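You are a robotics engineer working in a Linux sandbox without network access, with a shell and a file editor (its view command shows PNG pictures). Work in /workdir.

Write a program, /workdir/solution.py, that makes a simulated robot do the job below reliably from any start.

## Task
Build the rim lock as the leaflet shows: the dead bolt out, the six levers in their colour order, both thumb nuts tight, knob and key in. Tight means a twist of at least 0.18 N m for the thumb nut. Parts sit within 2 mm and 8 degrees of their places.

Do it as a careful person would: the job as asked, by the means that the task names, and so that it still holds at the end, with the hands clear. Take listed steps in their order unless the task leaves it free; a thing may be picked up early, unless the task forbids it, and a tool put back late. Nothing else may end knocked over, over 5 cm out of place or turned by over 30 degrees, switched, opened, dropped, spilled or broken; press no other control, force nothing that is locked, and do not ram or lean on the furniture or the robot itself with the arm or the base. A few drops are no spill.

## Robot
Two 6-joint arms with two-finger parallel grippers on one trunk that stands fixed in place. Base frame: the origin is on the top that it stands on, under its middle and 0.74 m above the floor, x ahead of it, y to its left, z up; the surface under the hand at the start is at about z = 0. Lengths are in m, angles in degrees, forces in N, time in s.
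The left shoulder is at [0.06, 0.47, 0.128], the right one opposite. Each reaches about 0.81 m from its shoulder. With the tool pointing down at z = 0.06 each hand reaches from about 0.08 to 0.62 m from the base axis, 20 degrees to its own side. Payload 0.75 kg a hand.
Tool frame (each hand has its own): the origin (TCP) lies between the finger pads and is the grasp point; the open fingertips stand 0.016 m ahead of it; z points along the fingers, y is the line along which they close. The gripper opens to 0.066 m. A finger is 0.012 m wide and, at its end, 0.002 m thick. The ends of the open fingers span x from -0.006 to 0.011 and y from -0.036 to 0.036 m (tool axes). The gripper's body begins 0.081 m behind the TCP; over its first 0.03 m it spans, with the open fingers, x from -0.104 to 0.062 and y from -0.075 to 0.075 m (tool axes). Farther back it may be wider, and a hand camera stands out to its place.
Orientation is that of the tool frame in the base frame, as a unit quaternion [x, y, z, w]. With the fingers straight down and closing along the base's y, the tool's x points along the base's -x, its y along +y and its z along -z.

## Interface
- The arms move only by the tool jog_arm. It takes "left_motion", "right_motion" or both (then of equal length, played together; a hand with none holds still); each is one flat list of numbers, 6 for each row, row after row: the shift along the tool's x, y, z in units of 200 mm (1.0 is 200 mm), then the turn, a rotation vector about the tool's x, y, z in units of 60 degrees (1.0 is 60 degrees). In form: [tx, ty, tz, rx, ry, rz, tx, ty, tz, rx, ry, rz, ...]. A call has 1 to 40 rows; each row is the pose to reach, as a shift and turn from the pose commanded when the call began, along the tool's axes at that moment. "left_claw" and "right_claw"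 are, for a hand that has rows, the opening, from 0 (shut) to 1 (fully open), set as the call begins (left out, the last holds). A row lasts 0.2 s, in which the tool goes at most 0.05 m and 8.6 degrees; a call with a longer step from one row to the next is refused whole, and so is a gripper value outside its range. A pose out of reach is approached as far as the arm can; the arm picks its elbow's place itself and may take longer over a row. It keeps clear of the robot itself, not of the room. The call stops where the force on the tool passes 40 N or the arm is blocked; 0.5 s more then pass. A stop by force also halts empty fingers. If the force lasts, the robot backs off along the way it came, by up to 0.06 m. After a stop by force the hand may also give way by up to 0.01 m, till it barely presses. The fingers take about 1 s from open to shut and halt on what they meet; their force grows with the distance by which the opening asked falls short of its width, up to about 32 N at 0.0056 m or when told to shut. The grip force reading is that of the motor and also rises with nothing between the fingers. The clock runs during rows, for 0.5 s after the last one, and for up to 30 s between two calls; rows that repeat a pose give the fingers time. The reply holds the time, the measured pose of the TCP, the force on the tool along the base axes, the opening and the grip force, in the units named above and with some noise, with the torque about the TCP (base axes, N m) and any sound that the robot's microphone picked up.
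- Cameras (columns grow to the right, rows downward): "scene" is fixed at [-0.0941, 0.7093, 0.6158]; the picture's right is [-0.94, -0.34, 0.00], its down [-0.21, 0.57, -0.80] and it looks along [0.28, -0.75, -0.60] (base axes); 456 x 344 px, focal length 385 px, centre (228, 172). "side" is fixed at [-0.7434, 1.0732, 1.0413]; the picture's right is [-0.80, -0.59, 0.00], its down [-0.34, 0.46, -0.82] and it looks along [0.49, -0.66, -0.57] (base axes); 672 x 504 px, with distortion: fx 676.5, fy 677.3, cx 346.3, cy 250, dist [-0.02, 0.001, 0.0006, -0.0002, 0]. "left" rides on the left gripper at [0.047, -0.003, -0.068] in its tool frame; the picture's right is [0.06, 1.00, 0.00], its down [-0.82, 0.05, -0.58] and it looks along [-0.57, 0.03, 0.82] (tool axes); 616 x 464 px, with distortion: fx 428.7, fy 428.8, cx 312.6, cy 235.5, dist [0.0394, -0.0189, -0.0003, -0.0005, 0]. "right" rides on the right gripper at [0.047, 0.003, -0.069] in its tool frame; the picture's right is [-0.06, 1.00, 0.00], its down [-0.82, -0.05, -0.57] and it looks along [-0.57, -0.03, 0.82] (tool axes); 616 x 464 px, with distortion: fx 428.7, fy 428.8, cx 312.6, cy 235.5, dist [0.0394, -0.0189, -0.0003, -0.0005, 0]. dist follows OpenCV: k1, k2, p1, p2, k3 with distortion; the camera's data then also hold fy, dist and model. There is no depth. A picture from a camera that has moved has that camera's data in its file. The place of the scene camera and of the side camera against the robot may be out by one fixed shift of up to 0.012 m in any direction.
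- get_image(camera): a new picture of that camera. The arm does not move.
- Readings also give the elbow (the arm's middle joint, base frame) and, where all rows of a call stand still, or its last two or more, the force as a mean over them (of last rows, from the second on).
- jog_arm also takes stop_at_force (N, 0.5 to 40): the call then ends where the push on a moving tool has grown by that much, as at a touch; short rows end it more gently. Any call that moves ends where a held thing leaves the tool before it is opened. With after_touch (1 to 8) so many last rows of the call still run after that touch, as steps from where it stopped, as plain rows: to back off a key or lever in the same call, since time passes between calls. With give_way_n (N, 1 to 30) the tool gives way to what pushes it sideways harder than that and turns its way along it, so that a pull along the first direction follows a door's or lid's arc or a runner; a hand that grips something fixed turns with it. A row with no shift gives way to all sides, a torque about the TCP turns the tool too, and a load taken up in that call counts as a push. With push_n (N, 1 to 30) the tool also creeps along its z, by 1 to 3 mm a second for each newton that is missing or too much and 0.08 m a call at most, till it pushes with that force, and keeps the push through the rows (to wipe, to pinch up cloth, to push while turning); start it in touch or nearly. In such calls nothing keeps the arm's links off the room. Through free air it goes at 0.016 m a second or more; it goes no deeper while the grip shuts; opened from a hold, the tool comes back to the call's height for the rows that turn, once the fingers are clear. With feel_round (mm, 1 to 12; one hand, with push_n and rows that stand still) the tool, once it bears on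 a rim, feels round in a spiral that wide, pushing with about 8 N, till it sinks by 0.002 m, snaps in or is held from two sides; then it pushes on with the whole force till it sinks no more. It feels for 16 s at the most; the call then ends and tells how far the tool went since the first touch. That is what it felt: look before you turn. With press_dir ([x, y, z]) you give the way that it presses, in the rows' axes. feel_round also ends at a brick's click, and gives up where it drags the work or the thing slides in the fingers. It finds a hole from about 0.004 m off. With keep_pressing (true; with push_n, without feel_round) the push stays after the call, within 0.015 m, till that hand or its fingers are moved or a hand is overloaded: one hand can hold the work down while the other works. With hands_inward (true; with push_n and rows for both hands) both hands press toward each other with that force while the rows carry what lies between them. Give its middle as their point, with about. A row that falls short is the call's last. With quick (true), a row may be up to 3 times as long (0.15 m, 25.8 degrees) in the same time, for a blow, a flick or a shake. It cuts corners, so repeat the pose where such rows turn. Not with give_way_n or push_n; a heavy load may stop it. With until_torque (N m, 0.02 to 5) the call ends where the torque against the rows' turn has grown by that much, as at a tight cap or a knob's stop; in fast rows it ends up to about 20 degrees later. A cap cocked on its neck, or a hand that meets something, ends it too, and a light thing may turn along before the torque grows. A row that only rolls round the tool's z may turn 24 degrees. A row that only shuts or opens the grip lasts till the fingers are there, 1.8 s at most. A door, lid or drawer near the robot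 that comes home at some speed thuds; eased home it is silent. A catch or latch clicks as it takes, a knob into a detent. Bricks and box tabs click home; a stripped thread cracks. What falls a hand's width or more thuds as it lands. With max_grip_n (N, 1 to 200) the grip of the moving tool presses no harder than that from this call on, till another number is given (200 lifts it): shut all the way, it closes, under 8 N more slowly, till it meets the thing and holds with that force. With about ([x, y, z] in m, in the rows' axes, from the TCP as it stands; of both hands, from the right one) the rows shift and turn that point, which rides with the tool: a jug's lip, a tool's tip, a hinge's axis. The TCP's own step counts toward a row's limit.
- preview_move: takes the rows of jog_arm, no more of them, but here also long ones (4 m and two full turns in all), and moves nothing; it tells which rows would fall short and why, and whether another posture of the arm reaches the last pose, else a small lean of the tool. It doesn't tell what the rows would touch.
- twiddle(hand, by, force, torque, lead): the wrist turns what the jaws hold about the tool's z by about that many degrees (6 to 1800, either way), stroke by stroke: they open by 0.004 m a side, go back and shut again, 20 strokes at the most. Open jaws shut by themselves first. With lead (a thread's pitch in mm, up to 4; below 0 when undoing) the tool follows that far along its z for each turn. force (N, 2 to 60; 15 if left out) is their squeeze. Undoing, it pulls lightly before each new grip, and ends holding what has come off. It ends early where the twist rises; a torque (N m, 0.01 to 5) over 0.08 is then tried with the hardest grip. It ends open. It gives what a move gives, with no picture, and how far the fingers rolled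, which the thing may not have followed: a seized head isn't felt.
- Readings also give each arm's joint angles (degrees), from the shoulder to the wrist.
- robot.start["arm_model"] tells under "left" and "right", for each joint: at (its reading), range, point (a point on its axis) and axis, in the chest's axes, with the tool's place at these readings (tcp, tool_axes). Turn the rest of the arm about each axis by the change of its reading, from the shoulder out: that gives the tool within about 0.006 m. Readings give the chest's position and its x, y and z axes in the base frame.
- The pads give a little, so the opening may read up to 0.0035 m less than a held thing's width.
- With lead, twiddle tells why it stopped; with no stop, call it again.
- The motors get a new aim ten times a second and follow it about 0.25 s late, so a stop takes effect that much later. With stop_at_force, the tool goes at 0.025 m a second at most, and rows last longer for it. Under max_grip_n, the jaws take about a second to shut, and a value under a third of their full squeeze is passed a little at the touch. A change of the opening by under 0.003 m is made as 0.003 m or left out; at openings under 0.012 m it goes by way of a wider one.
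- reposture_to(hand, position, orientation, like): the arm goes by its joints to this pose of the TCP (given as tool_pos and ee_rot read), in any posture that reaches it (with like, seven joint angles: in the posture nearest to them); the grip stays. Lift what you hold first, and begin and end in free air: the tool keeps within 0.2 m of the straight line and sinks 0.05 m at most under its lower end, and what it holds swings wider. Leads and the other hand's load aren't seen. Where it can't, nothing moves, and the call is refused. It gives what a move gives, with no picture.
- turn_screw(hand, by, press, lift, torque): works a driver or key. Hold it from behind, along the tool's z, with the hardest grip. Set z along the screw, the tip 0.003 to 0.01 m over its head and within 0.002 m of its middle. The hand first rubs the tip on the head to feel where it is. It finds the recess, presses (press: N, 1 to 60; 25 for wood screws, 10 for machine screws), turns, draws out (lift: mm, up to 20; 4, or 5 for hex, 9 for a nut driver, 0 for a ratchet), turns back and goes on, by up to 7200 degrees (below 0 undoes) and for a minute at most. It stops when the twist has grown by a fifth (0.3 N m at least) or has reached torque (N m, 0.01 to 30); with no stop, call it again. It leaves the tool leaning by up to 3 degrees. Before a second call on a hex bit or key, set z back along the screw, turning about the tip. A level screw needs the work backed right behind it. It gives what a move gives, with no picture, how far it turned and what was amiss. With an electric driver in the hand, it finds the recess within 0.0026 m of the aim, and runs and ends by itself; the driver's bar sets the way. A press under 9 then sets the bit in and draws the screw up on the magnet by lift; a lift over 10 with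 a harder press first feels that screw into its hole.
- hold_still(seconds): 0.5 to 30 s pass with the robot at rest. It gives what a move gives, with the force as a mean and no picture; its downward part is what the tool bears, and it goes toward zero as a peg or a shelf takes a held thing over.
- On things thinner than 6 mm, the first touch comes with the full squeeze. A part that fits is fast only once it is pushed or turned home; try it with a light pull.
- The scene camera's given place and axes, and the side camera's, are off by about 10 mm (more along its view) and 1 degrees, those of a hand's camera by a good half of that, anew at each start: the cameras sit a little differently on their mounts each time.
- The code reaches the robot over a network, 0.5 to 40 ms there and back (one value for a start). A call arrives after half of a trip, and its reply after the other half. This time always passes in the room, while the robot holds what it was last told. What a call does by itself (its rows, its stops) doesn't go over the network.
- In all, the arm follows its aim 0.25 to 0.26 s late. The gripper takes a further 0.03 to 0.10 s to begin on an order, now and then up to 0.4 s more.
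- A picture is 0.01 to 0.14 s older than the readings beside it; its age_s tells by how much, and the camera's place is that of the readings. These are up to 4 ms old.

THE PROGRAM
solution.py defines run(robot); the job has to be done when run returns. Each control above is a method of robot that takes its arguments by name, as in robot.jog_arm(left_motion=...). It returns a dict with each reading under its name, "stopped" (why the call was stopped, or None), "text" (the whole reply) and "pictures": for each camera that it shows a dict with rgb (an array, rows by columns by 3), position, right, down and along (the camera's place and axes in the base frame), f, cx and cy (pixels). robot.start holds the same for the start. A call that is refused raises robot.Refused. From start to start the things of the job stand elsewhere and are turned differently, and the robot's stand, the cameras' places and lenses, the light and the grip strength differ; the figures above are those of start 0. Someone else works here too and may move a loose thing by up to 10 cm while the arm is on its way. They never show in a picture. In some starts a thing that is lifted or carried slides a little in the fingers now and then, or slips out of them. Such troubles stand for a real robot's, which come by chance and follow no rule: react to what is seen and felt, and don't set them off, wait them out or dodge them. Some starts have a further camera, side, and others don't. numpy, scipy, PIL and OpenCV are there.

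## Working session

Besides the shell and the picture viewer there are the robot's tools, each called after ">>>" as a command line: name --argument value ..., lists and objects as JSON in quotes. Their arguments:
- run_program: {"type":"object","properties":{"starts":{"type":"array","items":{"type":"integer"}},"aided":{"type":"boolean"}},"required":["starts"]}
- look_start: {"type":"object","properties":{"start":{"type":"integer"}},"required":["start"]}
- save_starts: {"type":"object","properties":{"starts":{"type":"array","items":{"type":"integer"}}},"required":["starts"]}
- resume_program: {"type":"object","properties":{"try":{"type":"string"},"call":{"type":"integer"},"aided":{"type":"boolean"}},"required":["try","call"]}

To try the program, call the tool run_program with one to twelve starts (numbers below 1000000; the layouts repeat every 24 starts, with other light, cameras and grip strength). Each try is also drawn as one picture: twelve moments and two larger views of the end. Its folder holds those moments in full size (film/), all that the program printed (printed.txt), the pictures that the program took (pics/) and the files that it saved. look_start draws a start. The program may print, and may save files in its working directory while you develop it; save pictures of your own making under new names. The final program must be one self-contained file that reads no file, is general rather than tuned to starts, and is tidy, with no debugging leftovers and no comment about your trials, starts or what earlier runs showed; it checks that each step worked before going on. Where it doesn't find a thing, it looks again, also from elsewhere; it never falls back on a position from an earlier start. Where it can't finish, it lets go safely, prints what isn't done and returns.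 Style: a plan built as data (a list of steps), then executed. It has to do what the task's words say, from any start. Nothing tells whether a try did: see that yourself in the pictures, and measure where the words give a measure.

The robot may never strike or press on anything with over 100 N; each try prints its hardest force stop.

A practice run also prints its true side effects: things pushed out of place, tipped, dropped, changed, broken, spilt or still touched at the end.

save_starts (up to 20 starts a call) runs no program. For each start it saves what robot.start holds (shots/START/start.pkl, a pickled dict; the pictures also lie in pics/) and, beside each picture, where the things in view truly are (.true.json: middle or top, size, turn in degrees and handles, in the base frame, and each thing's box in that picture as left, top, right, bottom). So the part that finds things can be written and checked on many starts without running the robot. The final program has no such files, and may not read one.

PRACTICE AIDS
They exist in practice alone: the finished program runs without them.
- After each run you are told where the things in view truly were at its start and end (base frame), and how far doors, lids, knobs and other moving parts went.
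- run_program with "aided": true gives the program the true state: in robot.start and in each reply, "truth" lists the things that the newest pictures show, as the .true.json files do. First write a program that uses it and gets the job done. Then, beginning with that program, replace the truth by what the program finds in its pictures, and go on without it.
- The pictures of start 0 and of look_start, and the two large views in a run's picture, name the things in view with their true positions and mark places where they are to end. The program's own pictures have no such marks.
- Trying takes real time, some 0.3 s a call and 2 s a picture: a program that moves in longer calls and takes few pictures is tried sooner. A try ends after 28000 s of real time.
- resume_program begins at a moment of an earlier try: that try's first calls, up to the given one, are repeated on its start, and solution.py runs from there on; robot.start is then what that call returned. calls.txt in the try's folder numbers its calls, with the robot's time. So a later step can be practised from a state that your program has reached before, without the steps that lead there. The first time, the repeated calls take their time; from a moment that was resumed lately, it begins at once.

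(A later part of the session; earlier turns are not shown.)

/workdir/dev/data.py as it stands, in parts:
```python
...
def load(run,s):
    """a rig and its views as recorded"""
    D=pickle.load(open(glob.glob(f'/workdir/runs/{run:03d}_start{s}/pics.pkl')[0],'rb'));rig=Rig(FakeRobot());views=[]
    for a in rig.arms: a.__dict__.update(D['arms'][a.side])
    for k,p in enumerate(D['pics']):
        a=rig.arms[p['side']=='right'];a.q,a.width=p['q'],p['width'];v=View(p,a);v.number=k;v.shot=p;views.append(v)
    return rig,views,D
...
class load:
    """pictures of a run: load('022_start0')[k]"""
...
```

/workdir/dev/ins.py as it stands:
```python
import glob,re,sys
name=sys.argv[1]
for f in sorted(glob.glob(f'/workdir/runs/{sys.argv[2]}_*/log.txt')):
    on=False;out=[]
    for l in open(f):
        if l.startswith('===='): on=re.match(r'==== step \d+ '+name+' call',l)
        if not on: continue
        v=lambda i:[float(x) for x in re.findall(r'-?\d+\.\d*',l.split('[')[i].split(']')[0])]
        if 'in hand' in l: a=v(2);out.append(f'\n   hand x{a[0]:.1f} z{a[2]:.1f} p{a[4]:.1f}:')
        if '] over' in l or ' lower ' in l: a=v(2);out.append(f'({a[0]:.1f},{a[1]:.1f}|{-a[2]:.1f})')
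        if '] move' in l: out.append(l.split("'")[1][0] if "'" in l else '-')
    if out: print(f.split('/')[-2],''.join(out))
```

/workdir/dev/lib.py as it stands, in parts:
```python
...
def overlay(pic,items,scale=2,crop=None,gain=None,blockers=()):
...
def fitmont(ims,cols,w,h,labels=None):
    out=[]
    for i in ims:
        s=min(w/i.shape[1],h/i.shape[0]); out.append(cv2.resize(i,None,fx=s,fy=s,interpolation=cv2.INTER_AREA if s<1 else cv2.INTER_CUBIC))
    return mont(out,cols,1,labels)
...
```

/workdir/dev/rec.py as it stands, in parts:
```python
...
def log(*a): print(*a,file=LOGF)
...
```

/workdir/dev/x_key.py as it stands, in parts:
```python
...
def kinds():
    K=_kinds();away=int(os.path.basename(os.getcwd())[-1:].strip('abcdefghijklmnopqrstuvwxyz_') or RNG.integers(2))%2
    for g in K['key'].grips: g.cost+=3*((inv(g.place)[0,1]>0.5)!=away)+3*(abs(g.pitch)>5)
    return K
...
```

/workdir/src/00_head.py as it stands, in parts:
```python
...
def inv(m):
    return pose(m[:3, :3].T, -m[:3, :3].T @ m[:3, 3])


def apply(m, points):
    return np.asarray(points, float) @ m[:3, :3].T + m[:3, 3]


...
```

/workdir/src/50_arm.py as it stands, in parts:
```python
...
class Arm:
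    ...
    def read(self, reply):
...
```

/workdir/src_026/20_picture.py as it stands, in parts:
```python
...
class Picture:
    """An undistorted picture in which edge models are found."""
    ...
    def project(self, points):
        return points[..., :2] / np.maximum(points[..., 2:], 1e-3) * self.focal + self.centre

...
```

```bash
cd /workdir && grep -n "def stand_bulk" -A14 src/40_models.py; grep -n "def hand_bulk" -B2 -A16 src/40_models.py; grep -n "def leaflet_shape" -A10 src/40_models.py; sed -n 40,55p src/30_kin.py; grep -n "==== step 18" -A40 runs/028_start26/log.txt | grep -v "  lower" | cut -c1-200 | head -30;  grep -n "==== step 17" -A30 runs/028_start31/log.txt | grep -v "  lower" | cut -c1-200 | head -24
```

```text
41:def stand_bulk():
42-    """The table top, the robot's leaning pole and the bases of its arms."""
43-    shape = Shape().bulk(-900, 900, -900, 900, -50, 0).rod(0, 0, 52, 0, 38)
44-    for rings in ((0, 38, 45), (-5, 102, 33)), ((0, 90, 23), (-190, 700, 23)):
45-        shape.loft([np.c_[circle(x, 0, radius, 12), np.full(12, z)] for x, z, radius in rings])
46-    for x, y, _ in SHOULDER.values():
47-        shape.rod(x, y, 102, 0, 10).rod(x, y, 66, 0, 78).rod(x, y, 54, 78, 200).bulk(x - 210, x, y - 50, y + 50, 0, 62)
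48-    return shape
49-
50-
51-# ---------------------------------------------------------------- the shapes of the lock and its boards
52-
53-def jig_shape():
54-    """The plate and the brackets between which the case lies with a little play, in the case's axes."""
55-    s = Shape().prism(rectangle(-92.1, 92.1, -58.1, 58.1, 2), -32, PLATE)
28-
29-@functools.lru_cache(maxsize=None)
30:def hand_bulk(width):
31-    """The fingers as they are, and the rail, the two cameras and the wrist with a margin."""
32-    shape = Shape().add(fingers_bulk(width, (0, 4, 9, 16, 26, 40, 61)))
33-    shape.corners.append(np.array([(a * x, b * y, z) for x, y, back in ((27, 78, -100), (39, 36, -118))
34-                                   for a, b, z in itertools.product((-1, 1), (-1, 1), (back, -77))], float))
35-    shape.bulk(30, 68, -16, 16, -96, -64).prism(circle(0, 0, 44, 12), -230, -112)
36-    shape.corners.append(np.array([(x, y, z) for x, z in ((-112, -88), (-122, -115), (-70, -145), (-35, -140), (-35, -105))
37-                                   for y in (-32, 32)], float))
38-    return shape
39-
40-
41-def stand_bulk():
42-    """The table top, the robot's leaning pole and the bases of its arms."""
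43-    shape = Shape().bulk(-900, 900, -900, 900, -50, 0).rod(0, 0, 52, 0, 38)
44-    for rings in ((0, 38, 45), (-5, 102, 33)), ((0, 90, 23), (-190, 700, 23)):
45-        shape.loft([np.c_[circle(x, 0, radius, 12), np.full(12, z)] for x, z, radius in rings])
46-    for x, y, _ in SHOULDER.values():
186:def leaflet_shape(height=297):
187-    """The leaflet on its easel, with the origin in the middle of its lower edge."""
188-    face = rx(60)
189-    corners = apply(face, [(-210, height, 0), (-210, 0, 0), (210, 0, 0), (210, height, 0)])
190-    s = Shape().mark(corners, face[:3, 2])
191-    s.corners.append(np.vstack([corners, [(-210, 200, 0), (210, 200, 0)]]))
192-    return s
193-
194-
195-FINGER_TIP, PAD_MIDDLE = 16.4, 3.6  # in the hand's z and x
196-CASE_HEIGHT, FLOOR, PLATE, BOARD_HEIGHT = 33.5, -22.45, -26.65, 12.0
def joint_room(q):
    return -np.inf if q is None else min((q - JOINT_LOW).min(), (JOINT_HIGH - q).min())


def base_room(side, q):
    """How far the hand stays outside the ball round the arm's base that the robot keeps it out of."""
    points = apply(tool_pose(side, q), HAND_CORE[:, :3]) - (*SHOULDER[side][:2], 84)
    return (np.linalg.norm(points, axis=1) - HAND_CORE[:, 3]).min()


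def joint_rates(frames, place):
    """The step of a thing that rides on the tool, in its own axes, for a degree of each joint."""
    back = inv(place)
    return np.array([carry(back @ f)[:, 3 + axis] for f, axis in zip(frames, (2, 1, 1, 2, 1, 2))]).T


116:==== step 18 thumb nut call 220 cpu 56 real 565
117-[222 p51] inspect thumb nut 1 False False
118-[225 p52] inspect thumb nut 2 0.86 [292.65  30.49   0.35  -0.13  -0.08  -2.99]
119-[225 p52] move ('left', np.float64(0.0), 38.9, 0, 30.9, 0, 0, 0)
120-[225 p52] - None
121-[228 p53] thumb nut 0.72 174 [-0.12  0.15  1.15 -0.   -0.35 -2.62]
122-[232 p53] before grip [-0.62 -0.18  0.13  0.14  0.19 -0.02] 0 [-0.8  2.2  0. ]
123-[234 p53] after grip [-0.79  0.51  0.29 -0.04  0.17  0.06] 24.1
124-[237 p54] in hand 0.74 0.74 0.74 125 [-0.39 -0.07  0.5   0.56  1.47 -0.1 ]
125-[237 p54] case 0.45 209 [ 0.15 -0.23 -0.29  0.47  0.08  0.06]
126-[239 p54] over [  0.44   0.3  -12.77   1.17  -1.12   0.29] 5.0
138-[262 p54] SNAG jog_arm was refused: row 10 steps farther than a row can; nothing moved
139-[265 p55] in hand 0.77 0.77 0.77 126 [ 0.16 -0.05 -0.45 -0.11  1.9  -0.28]
140-[265 p55] set down [310.     0.     0.     0.     0.   128.49] 0.0 0 3.56
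143-[275 p56] inspect thumb nut 1 False False
144-[278 p57] inspect thumb nut 2 0.85 [309.42   0.78   0.42  -0.34   0.25 127.31]
145-[278 p57] move ('left', np.float64(0.1), 38.9, 0, 30.9, 0, 0, 0)
146-[278 p57] - None
147-[282 p58] thumb nut 0.69 174 [ 0.03  0.47  0.98 -0.17  0.04  0.69]
148-[285 p58] before grip [-0.56  0.63  0.07 -0.12  0.13 -0.02] 0 [ 0. -2. -1.]
149-[287 p58] after grip [ 0.03  0.08 -0.07 -0.02  0.29 -0.03] 24.8
150-[290 p59] in hand 0.73 0.73 0.73 130 [-0.1   0.02  0.56  0.35  1.25  0.12]
151-[290 p59] case 0.53 231 [-0.27 -0.25 -0.52  0.47  0.13  0.09]
152-[291 p59] over [ -0.49  -0.23 -13.27   1.05  -0.61   0.3 ] 5.0
81:==== step 17 thumb nut call 148 cpu 54 real 301
82-[151 p39] inspect thumb nut 1 False False
83-[154 p40] inspect thumb nut 2 0.8 [ -25.85 -221.14    0.65   -0.28   -0.24   -0.14]
84-[154 p40] move ('right', np.float64(0.0), 38.9, 0, 30.9, 0, 0, 0)
85-[154 p40] - None
86-[158 p41] thumb nut 0.81 174 [-0.1  -0.37  0.89 -0.82  0.06  1.07]
87-[163 p41] before grip [-0.34 -1.31 -0.33 -0.09 -0.56 -0.18] 0 [ 1.6 -0.6  0.9]
88-[165 p41] after grip [-0.84 -1.45 -0.34 -0.11 -0.67 -0.32] 24.3
89-   call 167 jog_arm stopped in row 9 (right hand): the held thing left the tool; the commanded pose is now the measured one stopped in row 9 (right hand): the held thing left the tool; the commande
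90-[168 p41] SNAG the arm was stopped: stopped in row 9 (right hand): the held thing left the tool; the commanded pose is now the measured one
91-[173 p42] inspect thumb nut 1 False False
92-[177 p43] inspect thumb nut 2 0.8 [  28.34 -129.9    12.1    -0.55   -0.76   -6.47]
93-[177 p43] move ('right', np.float64(0.1), 38.9, 0, 30.9, 0, 0, 0)
94-[177 p43] - None
95-[181 p44] thumb nut 0.8 170 [-0.05  0.24 -0.06  0.14 -0.19 -0.1 ]
96-[184 p44] before grip [ 0.78 -0.59  0.42  0.09  0.38 -0.19] 0 [0.2 2.4 0.7]
97-[186 p44] after grip [-0.1   0.06  0.47 -0.1   0.16 -0.15] 24.7
98-[189 p45] in hand 0.64 0.65 0.64 130 [ 0.45 -0.06 -0.47  0.21  1.25  0.1 ]
99-[189 p45] case 0.46 415 [ 0.65 -0.35 -0.41 -0.05  0.05  0.33]
100-[190 p45] over [  0.65   0.46 -14.68  -0.73   0.55   0.05] 5.0
104-[198 p46] thumb nut 0.59 170 [-0.57  0.56  0.05 -0.98  1.26  0.03]
105-[199 p46] centred [ 47.15 -32.9    7.31]
106-[203 p46] stroke 1 True 0.07 0.06 24.8 164.4 [ 1.7 -0.5  1.4]
107-[207 p47] thumb nut 0.62 170 [ 0.64  0.05  0.3  -0.27  0.38  0.04]
```

View /workdir/runs/028_start46/film.png

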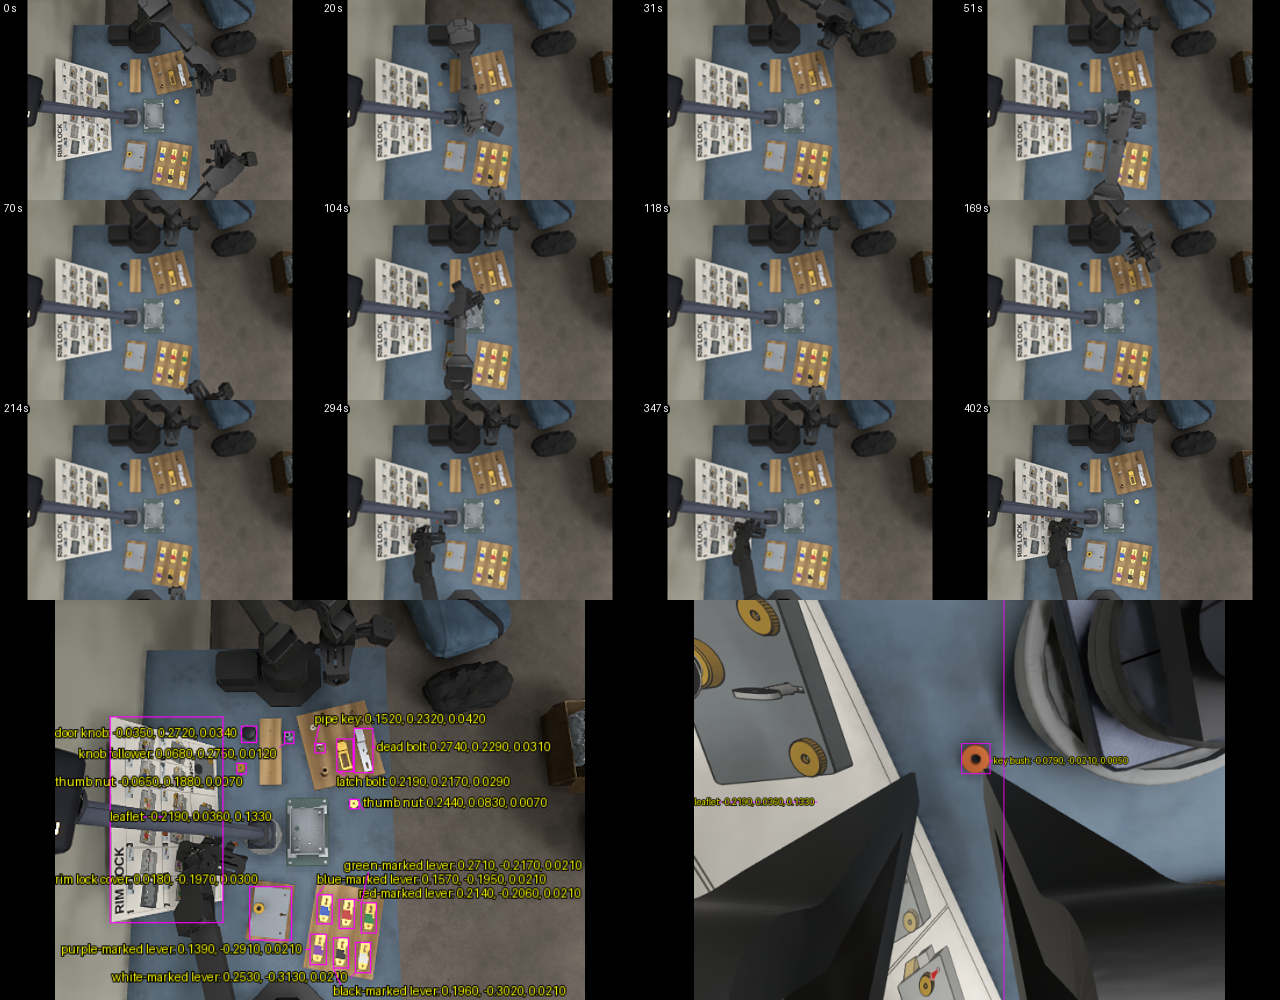

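```bash
cd /workdir && cat > tmp/k5.py <<'E'
exec(open('/workdir/dev/data.py').read())
K=kinds();ims=[];lab=[]
for a in sys.argv[1:]:
    run,ks=a.split(':');D=load(run)
    for k in map(int,ks.split(',')):
        p=D[k];pic=Picture(p);nx=next(q for q in D.pics[k+1:]+[p] if q['held'] and q['held'][0]=='key');M=inv(p['Y'])@nx['held'][1]
        u=pic.project(apply(inv(p['Y']),np.array([5,0,45.]))).astype(int);box=(u[0]-45,u[1]-65,u[0]+45,u[1]+115)
        ims+=[overlay(pic,[],5,box),overlay(pic,[(K['key'].shape,M)],5,box)];lab+=[f'{run[-2:]}:{k}']*2
cv2.imwrite('/workdir/tmp/a.png',fitmont(ims,8,240,480,lab))
E
python3 tmp/k5.py 028_start26:69,70,76,82 028_start31:67,68,74 028_start41:64
```

```text
(no output)
```

View /workdir/tmp/a.png

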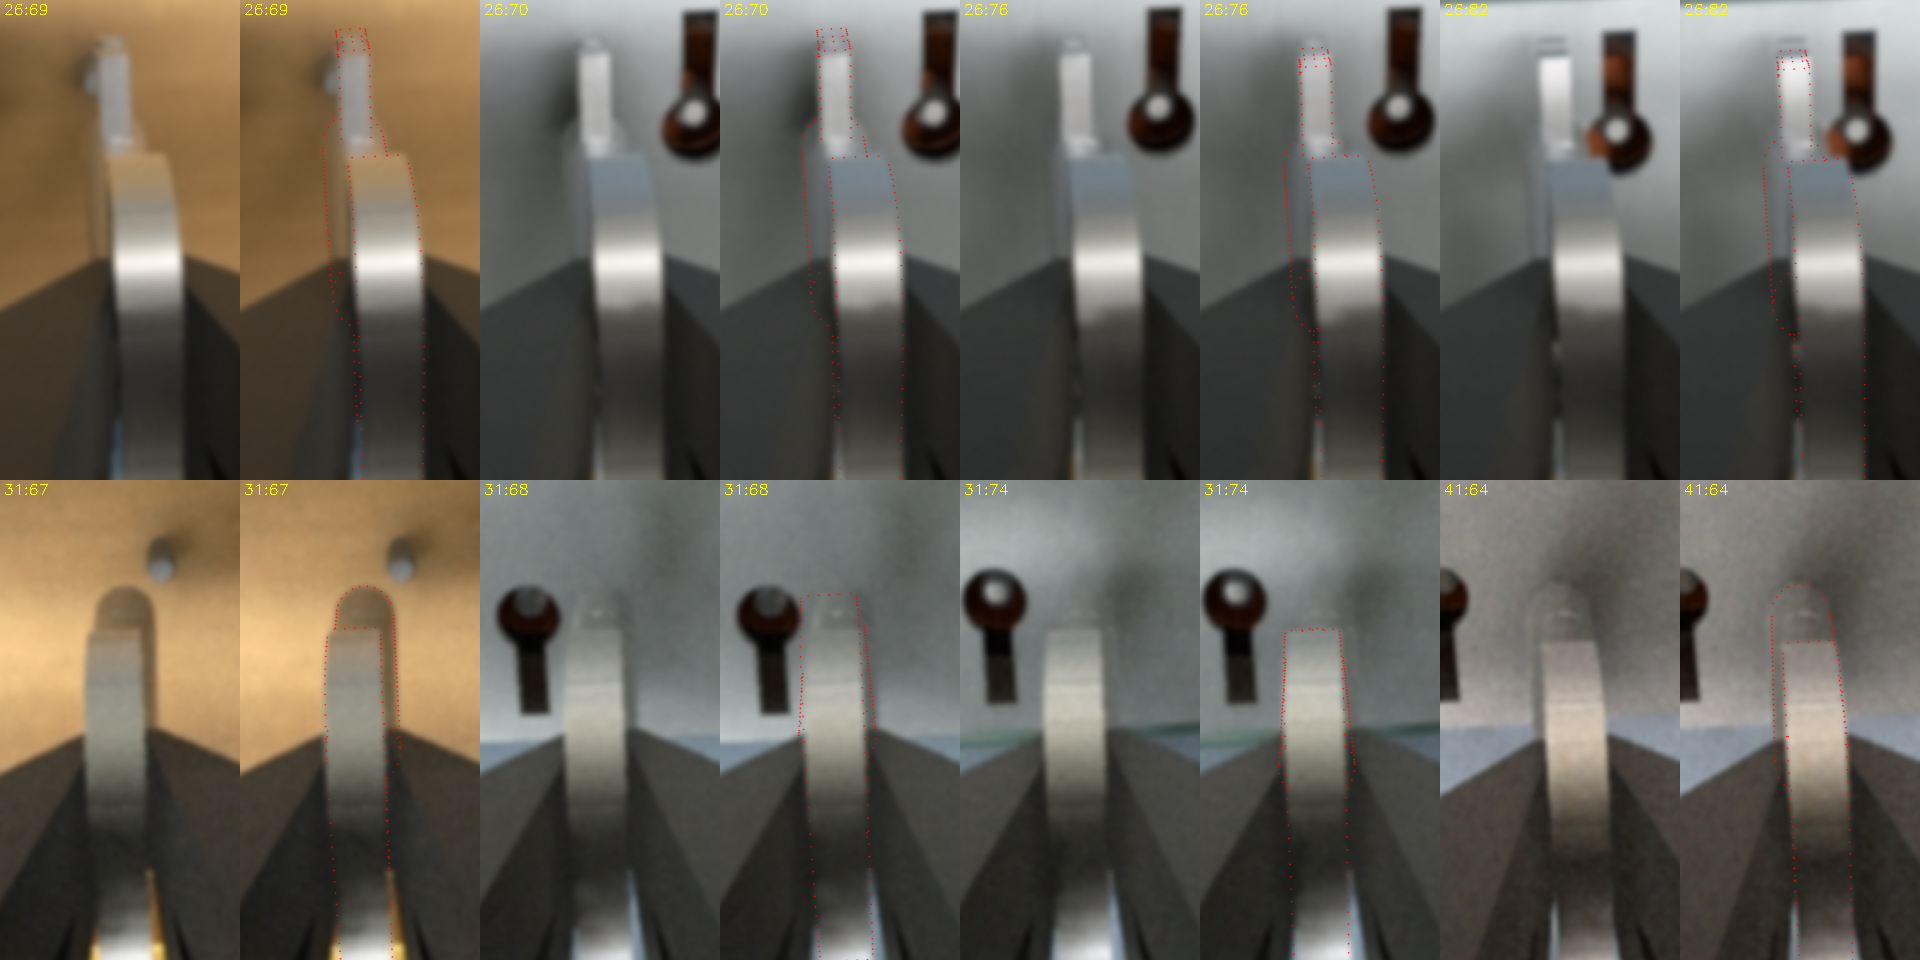

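```bash
cd /workdir && cat > tmp/t6.py <<'E'
import glob,re,numpy as np
np.set_printoptions(precision=1,suppress=True)
N=0
for f in sorted(glob.glob('runs/02[2-9]_start*/log.txt')):
    run=f.split('/')[1];L=open(f).read().split('\n');name='';out=[];n=0
    for i,l in enumerate(L):
        if l.startswith('===='): name=' '.join(l.split()[3:]).split(' call')[0]
        if 'left the tool' in l and 'SNAG' in l and name!='thumb nut': out.append(f'<{name} DROP>')
        if '] in hand' in l and 'after grip' in L[i-1]:
            v=np.array(l.split('[')[2].split(']')[0].split(),float);n+=1
            if abs(v[0])>1.6 or abs(v[2])>1.8 or abs(v[4])>4: out.append(f'<{name} x{v[0]:.1f} z{v[2]:.1f} p{v[4]:.1f}>')
    print(run,n,*out)
E
python3 tmp/t6.py | cut -c1-420
```

```text
022_start0 14 <latch spring x-1.3 z1.8 p2.1> <cover x-0.1 z2.3 p-3.1>
022_start1 14 <cover x-1.0 z-2.0 p-3.0>
022_start13 3
022_start16 10 <latch DROP>
022_start4 7
022_start6 12
023_start16 11 <latch DROP>
023_start4 17
024_start16 0
024_start3 0
025_start1 8 <latch x-0.2 z1.9 p2.7> <cover x-0.2 z1.9 p-2.5>
025_start13 10
025_start16 13 <follower DROP>
025_start22 0
025_start6 10
025_start8 13 <latch DROP> <cover DROP> <cover x0.0 z1.9 p-3.1>
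026_start12 10 <key bush x3.7 z-6.2 p-1.4>
026_start17 8
026_start19 9
026_start20 9
026_start22 7 <key bush x-0.9 z2.3 p11.2> <cover x0.1 z2.6 p3.0> <knob DROP>
026_start3 8
027_start26 24
027_start29 19
027_start31 14
027_start33 17
027_start41 16
027_start46 13
028_start26 6
028_start31 12 <key DROP> <key DROP>
028_start41 5
028_start46 1 <key bush x1.9 z-0.2 p-3.8>
```

```bash
cd /workdir && python3 dev/ins.py "thumb nut" 02[678] | cut -c1-400 | head -70; python3 dev/ins.py "knob" 02[5678] | cut -c1-400 | head -50; grep -A30 "^408 " runs/028_start26/texts.txt | grep -v "^left\|chest" | head -16
```

```text
026_start12 r
   hand x-0.1 z-0.4 p1.0:(0.3,-0.4|13.8)(-0.8,-0.3|9.9)(-0.5,-0.1|5.8)(-0.5,0.0|5.0)r
   hand x-0.3 z-0.2 p1.1:(0.1,-0.4|13.8)(-1.4,-0.1|9.4)(-0.1,-0.6|6.8)(-0.4,-0.5|5.0)
026_start17 r
   hand x0.0 z-0.3 p0.6:(-0.1,-0.1|12.4)(-0.6,-0.2|9.2)(-0.9,0.4|5.0)r
   hand x0.0 z0.3 p0.7:(0.6,-0.6|12.4)(-1.1,0.2|7.4)(-0.0,-0.1|7.5)(-0.2,-0.3|5.2)
026_start19 l
   hand x-0.0 z0.7 p1.9:(0.0,-0.5|11.1)(-0.8,-0.6|7.8)(-0.2,-0.4|6.2)(-0.3,-0.2|5.4)r
   hand x0.3 z-0.9 p1.4:(0.5,0.1|13.4)(-1.4,0.5|5.9)(-1.1,0.7|4.8)
026_start20 r
   hand x-0.4 z-0.2 p1.3:(0.0,-0.0|12.0)(0.8,0.0|11.0)(-0.9,0.1|8.0)(-0.1,-0.2|5.0)-
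   hand x0.1 z0.2 p0.1:(-0.3,0.6|2.0)(-0.4,0.1|1.1)r
   hand x-0.0 z0.1 p0.2:(-0.7,0.3|13.0)(-0.3,0.6|9.3)(-0.2,-0.2|7.6)(-0.3,-0.4|7.4)(-0.4,-0.5|5.2)
026_start22 l
   hand x-0.1 z0.0 p0.7:(-0.1,-0.3|12.6)(-0.3,0.2|9.0)(-0.2,0.1|5.9)(0.2,0.3|4.8)l
   hand x-0.2 z0.4 p-0.3:(0.4,-0.3|11.4)(0.2,0.1|8.0)(1.0,-0.2|6.8)(1.2,-0.5|3.3)
026_start3 r
   hand x-0.4 z0.5 p0.1:(-0.2,0.4|12.4)(0.1,-0.5|9.0)(0.1,0.1|6.8)(0.2,-0.3|4.4)rr
   hand x-0.1 z0.1 p0.6:(-0.5,-0.8|12.7)(0.1,-0.2|9.3)(0.0,-0.1|8.4)(0.1,-0.3|6.1)(0.1,-0.3|6.1)
027_start26 r
   hand x-0.7 z0.6 p-0.0:(-0.6,0.1|11.7)(-0.5,0.3|8.7)(-0.1,0.1|7.2)(-0.1,-0.1|6.8)l
   hand x-0.4 z0.7 p1.2:(0.1,-0.3|13.0)(-0.2,-0.0|10.4)(-1.1,-0.3|10.3)(-0.9,-0.2|10.3)(-0.2,0.2|9.7)(0.4,-0.9|7.7)(-0.2,-0.5|6.6)
027_start29 r
   hand x-0.1 z0.5 p0.5:(0.1,0.8|11.9)(-1.0,0.4|8.3)(0.4,-0.1|6.7)(0.5,0.1|5.4)r
   hand x-0.9 z0.8 p1.1:(0.2,-0.6|14.7)(-0.7,-0.5|9.2)(-0.6,-0.3|5.8)(-0.6,-0.3|5.8)
027_start31 r
   hand x-0.2 z0.3 p0.5:(-0.0,-0.1|12.9)(-0.4,-0.1|9.1)(0.3,-0.1|8.8)(0.8,-0.2|8.7)(-0.8,-0.5|6.5)(-0.1,-0.2|5.6)rlr
027_start33 r
   hand x-0.5 z0.0 p0.3:(-0.2,-0.4|12.4)(-0.1,-0.3|10.2)(0.1,0.3|7.5)(-0.4,0.3|5.6)r
   hand x-0.4 z0.5 p0.7:(0.4,0.6|11.6)(0.3,0.6|8.4)(-0.2,0.4|5.7)
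027_start41 r
   hand x0.5 z-0.6 p1.0:(0.1,0.4|13.7)(0.1,0.0|11.3)(-0.1,0.1|8.8)(0.1,0.3|7.5)(0.4,0.0|6.4)r
   hand x-0.5 z0.6 p-0.2:(0.3,0.2|11.2)(0.4,0.3|7.6)(0.4,0.4|5.6)
027_start46 l
   hand x-1.0 z-0.1 p0.4:(1.3,0.4|13.2)(-0.4,-0.3|9.5)(0.9,-0.2|8.9)(0.1,-0.1|7.5)(0.2,-0.2|6.8)l
028_start26 r
   hand x-0.1 z-0.0 p-0.7:(-0.9,-0.0|12.3)(-0.0,-0.3|10.0)(-0.1,0.0|8.5)(0.3,0.5|6.3)(0.3,0.4|5.2)l
   hand x-0.4 z0.5 p1.5:(0.4,0.3|12.8)(-0.2,-0.0|9.9)(-0.2,-0.0|9.9)(-0.2,-0.0|9.9)(-1.3,-0.1|10.8)(0.3,-0.3|8.6)(-1.8,0.3|10.9)(-1.9,-0.6|10.8)(-0.4,0.5|10.4)(-1.7,-0.4|10.6)(-2.9,-0.6|10.9)(0.6,-0.2|9.0)
   hand x0.2 z-0.5 p1.9:(1.7,-1.7|0.5)(0.4,0.6|0.5)l
   hand x-0.1 z0.6 p1.2:(-0.5,-0.2|13.3)(-0.8,-0.2|12.5)(-0.4,-0.3|9.7)(-0.1,-0.4|9.5)(-0.1,-0.7|9.3)(0.2,-0.0|8.6)(0.2,-0.3|6.7)(0.1,-0.4|6.6)
028_start31 rr
   hand x0.5 z-0.5 p1.2:(0.7,0.5|14.7)(-0.3,0.9|11.4)(-0.6,-0.0|6.2)(-0.3,-0.0|5.3)r
   hand x0.2 z-0.3 p-0.0:(-0.2,0.4|12.7)(-0.1,0.5|7.0)(0.2,0.4|5.7)
028_start41 r
   hand x0.0 z-0.3 p0.8:(-0.5,0.3|12.7)(-1.0,0.3|8.6)(-0.7,0.4|6.0)(-0.8,0.3|6.0)r
   hand x-0.3 z0.0 p0.6:(-0.3,0.1|12.1)(-0.6,0.2|6.7)(-0.0,0.2|6.4)
025_start1 r
   hand x0.3 z0.2 p0.0:(0.7,0.5|38.3)(0.3,-1.0|34.3)(-0.3,-0.1|32.5)(-0.1,0.4|32.1)(-1.0,-0.5|27.6)(0.0,0.2|20.9)(-0.6,0.3|13.6)(-1.3,-0.7|6.2)(-1.2,-0.3|0.2)
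025_start13 r
   hand x-0.0 z0.4 p-0.1:(-0.9,-1.3|37.8)(-0.0,0.0|33.7)(-0.3,0.1|29.9)(0.2,-0.2|24.7)(-0.7,-0.5|18.9)(0.3,0.1|14.4)(-0.2,-0.5|9.4)(-0.1,-0.3|3.8)(0.4,-0.7|2.1)(-0.1,-0.2|0.1)
025_start16 r
   hand x-0.2 z0.4 p0.1:
   hand x-0.0 z0.1 p0.1:(0.5,0.0|36.8)(0.4,0.3|34.3)(-0.8,0.9|33.7)(1.1,0.3|30.3)(0.6,0.3|24.0)(-0.0,0.1|19.1)(0.0,0.1|14.6)(-0.2,-0.2|10.4)(-0.0,-0.1|5.9)(-0.7,0.4|0.6)
025_start6 r
   hand x0.1 z0.2 p-0.0:(0.8,0.5|38.6)(-0.9,-0.1|34.1)(-0.1,-0.0|32.2)(-0.7,0.4|28.2)(0.5,0.1|23.3)(0.4,0.5|17.4)(0.9,0.1|10.9)(0.3,-0.1|6.6)(0.9,-0.0|1.9)(0.8,-0.0|1.4)
025_start8 r
   hand x0.8 z0.8 p-0.1:(-0.3,0.1|36.6)(-0.9,-1.1|32.8)(-0.4,0.8|28.5)(-0.1,-0.0|21.7)(-0.8,0.6|14.9)(-0.1,0.4|8.1)(-1.0,0.2|2.4)(0.1,0.0|0.6)
026_start12 r
   hand x0.0 z0.2 p0.2:
   hand x0.1 z-0.0 p-0.0:(-0.3,-0.2|36.4)(-1.0,-0.1|32.3)(-0.5,-0.5|28.8)(-1.1,-0.3|22.9)(-0.2,0.5|14.8)(-0.6,-0.5|7.0)(-0.1,0.5|0.7)(-0.1,0.4|0.8)
026_start17 r
   hand x0.6 z-0.3 p0.2:
   hand x0.0 z0.0 p0.1:(0.8,-0.0|37.7)(-0.9,-0.1|32.8)(0.2,0.2|30.6)(0.5,-0.3|28.8)(-1.2,0.2|22.3)(-0.3,0.3|16.2)(-0.6,-0.3|10.7)(0.3,-0.6|6.9)(-0.5,-0.8|0.1)
026_start19 r
   hand x-1.4 z0.1 p-0.8:
   hand x0.0 z0.0 p-0.0:(0.7,-0.5|38.1)(0.4,0.5|34.5)(-0.0,-0.1|32.0)(0.2,0.1|28.1)(-0.2,-0.6|23.0)(0.2,0.5|17.1)(-0.6,-0.1|11.2)(-1.1,0.6|3.8)(-0.4,0.1|0.4)
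026_start20 r
   hand x0.2 z0.2 p0.0:(-0.3,-0.6|35.8)(0.4,-0.7|32.0)(0.4,-0.3|25.6)(0.6,0.3|19.8)(-0.4,0.1|9.9)(0.3,0.0|5.5)(0.5,0.0|0.1)
026_start22 l
026_start3 r
   hand x0.4 z0.1 p0.1:(0.4,-0.8|36.8)(-0.1,-0.7|32.5)(0.2,0.3|29.1)(-0.9,0.3|20.8)(-0.6,0.4|15.6)(-0.6,-0.1|7.3)(-0.4,-0.1|2.1)(0.5,0.1|-0.2)
027_start29 l
   hand x-1.3 z0.1 p-0.4:(0.2,0.6|37.5)(1.0,-0.2|34.1)(-0.2,-0.7|34.1)(0.1,-0.5|33.3)(-0.2,0.2|33.2)(0.8,-0.7|30.3)(0.8,0.4|23.4)(0.3,0.0|19.4)(-1.0,-0.2|17.1)(-0.4,-0.3|12.6)(-0.5,-0.0|10.5)(-0.7,-0.3|7.1)(-0.8,-0.1|6.9)(-0.8,-0.2|6.9)(-0.2,0.3|6.4)(0.0,-0.2|4.7)(0.0,-0.1|3.8)(-0.0,-0.2|3.8)(-0.3,-0.3|4.5)(0.8,-0.1|1.6)(0.7,-0.0|0.6)
027_start33 r
   hand x0.1 z-0.1 p-0.5:(0.4,-0.8|38.4)(-0.3,-0.4|36.8)(-0.8,-0.1|33.3)(-0.3,-0.0|32.5)(-0.0,-0.2|32.1)(0.0,-0.5|30.0)(-0.1,-0.6|24.6)(-0.6,-1.0|18.4)(-0.0,-0.7|12.4)(0.2,-1.4|7.2)(-0.4,-0.8|0.7)
027_start41 r
   hand x-0.3 z0.1 p-0.1:(0.4,-0.7|36.2)(-0.6,-0.2|30.8)(-0.3,-0.9|25.7)(-0.7,-0.4|18.7)(-0.1,-0.8|12.2)(0.4,-0.2|6.5)(0.6,-0.3|3.5)(0.7,-0.4|3.2)(0.6,-0.2|3.1)(0.4,-0.3|1.6)
408 jog_arm time_s: 713.7
right_tool_pos: [0.1509, -0.0068, 0.0862]
right_ee_rot: [0.002, 0.999, 0.038, -0.02]
right_contact_force: [-0.5, -0.1, 3.5]
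right_mean force: [0.09, 0.61, 5.16]
right_wrist_torque: [-0.04, -0.05, 0.03]
right_grip_width: 0.0036
right_gripper_force: 32.9
right_joint angles: [77.5, 23.4, 0.0, 84.9, 3.5, 67.9, 76.5]
right_elbow: [0.097, -0.3001, 0.3799]
right joints allow a turn about the tool's z of: [90.0, -250.0]
the right tool went since the first touch: [0.0012, -0.0011, -0.0102]
stopped in row 3 (right hand): it sank and bears again, or is held from two sides; the commanded pose is now the measured one
409 reposture_to time_s: 714.4
```

```bash
cd /workdir && cp -r src src_028 && grep -n "def gap" -A28 src/10_shape.py; head -22 src/00_head.py; cat tmp/pl2.py | head -30; cat dev/lib.py | head -12
```

```text
90:    def gap(self, other, place):
91-        """A lower bound for the distance to another shape that has this place in this one's axes."""
92-        return np.maximum(self.separations(other, place), other.separations(self, inv(place)).T).min()
93-
94-    @property
95-    def samples(self):
96-        """Points about a millimetre apart on the edges: the edge of each, and how far along it."""
97-        if self._samples is None:
98-            length = np.linalg.norm(self.edges[:, 1] - self.edges[:, 0], axis=1)
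99-            counts = np.ceil(length / np.clip(length / 30, 1.0, 4.0)).astype(int) * (length > 0.05)
100-            index = np.repeat(np.arange(len(counts)), counts)
101-            self._samples = index, np.concatenate([(np.arange(n) + 0.5) / max(n, 1) for n in counts])
102-        return self._samples
103-
104-    def points(self, index, along):
105-        return self.edges[index, 0] + along[:, None] * (self.edges[index, 1] - self.edges[index, 0])
106-
107-    def seen_from(self, eye, most=2000):
108-        """The edge samples that face the eye and that the thing's own bulk leaves in sight."""
109-        index, along = self.samples
110-        points, edges = self.points(index, along), self.edges[index]
111-        toward = unit(eye - points)
112-        facing = np.einsum("nkj,nj->nk", edges[:, 2:4], toward)
113-        keep = np.where(edges[:, 4, 0] > 0, facing.max(axis=1) > 0.06, facing[:, 0] * facing[:, 1] < 0)
114-        keep = np.flatnonzero(keep & (np.abs(np.sum(unit(edges[:, 1] - edges[:, 0]) * toward, axis=1)) < 0.98))
115-        keep = keep[np.linspace(0, len(keep) - 1, min(len(keep), most)).astype(int)]
116-        keep = keep[~self.hides(eye, points[keep])]
117-        return index[keep], along[keep]
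118-
"""Builds the rim lock as its leaflet shows.  Lengths are in mm and angles in degrees."""
import collections
import functools
import itertools

import cv2
import numpy as np
from scipy.optimize import least_squares
from scipy.spatial import ConvexHull
from scipy.spatial.transform import Rotation


# ---------------------------------------------------------------- poses

def turn(axis, angle):
    c, s = np.cos(np.radians(angle)), np.sin(np.radians(angle))
    i, j = (axis + 1) % 3, (axis + 2) % 3
    m = np.eye(4)
    m[i, i], m[i, j], m[j, i], m[j, j] = c, -s, s, c
    return m


exec(open('/workdir/tmp/pl.py').read().split("if __name__")[0])
def why(pl,arm,g,H):
    room=pl.rooms[arm];own=[t.name for t in pl.rig.standing(pl.part) for c in t.shape.corners]+['other']*30;hb=hand_bulk(g.width+5)
    S=np.maximum(room.separations(hb,H),hb.separations(room,inv(H)).T);i,j=np.unravel_index(S.argmin(),S.shape)
    return f'{S.min():.1f} {own[i]}/{j}'
def dbg(run,k,name,place,sel=lambda g:True):
    rig,bench,b=world(run,k);part=bench.named(name)[0];part.place=place(part);part.cov=np.eye(6);bench.bed(part);pl=Planner(rig,bench,part);print(name,len(part.kind.grips))
    for g in part.kind.grips:
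      if not sel(g): continue
      hs=[part.place@tw@g.place for tw in part.kind.twins];hs=sorted(hs,key=lambda H:-lean(H))[:2]
      if lean(hs[0])<122: continue
      for arm in rig.arms:
        r=pl.resting_places(g);lv=pl.leave(arm,g,r,7)
        print('  ',arm.side,'pitch',round(g.pitch),g.place[:3,3].round(),[(round(180-lean(H)),round(float(arm.room_at(arm.joints_for(H))),0) if arm.joints_for(H) is not None else None,why(pl,arm,g,H)) for H in hs],'leave',lv and (round(float(lv.cost),1),round(lean(lv.place)),lv.short))
if __name__=='__main__':
  dbg('022_start4',7,'key bush',lambda p:from_step([267.09,-340.51,5.27,4.94,122.13,130.91]),lambda g:20<abs(g.pitch)<75)
  dbg('022_start0',1,'red lever',lambda p:lay(p,300,-10,10,rx(180)),lambda g:g.cost==3)
  dbg('022_start0',13,'key',lambda p:lay(p,300,-10,10,ry(90)))
import glob,pickle,json,sys,os
for _f in sorted(glob.glob('/workdir/src/[0-9]*.py')):
    exec(compile(open(_f).read(),_f,'exec'))
sys.path.insert(0,'/workdir/tmp')
from mont import mont
np.set_printoptions(precision=2,suppress=True,linewidth=220)
def overlay(pic,items,scale=2,crop=None,gain=None,blockers=()):
    im=pic.rgb[:,:,::-1]
    if gain is None: gain=min(3,235/np.percentile(im,98))
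    im=np.clip(im*gain,0,255).astype(np.uint8)
    im=cv2.resize(im,None,fx=scale,fy=scale,interpolation=cv2.INTER_CUBIC)
    allp=[]
```

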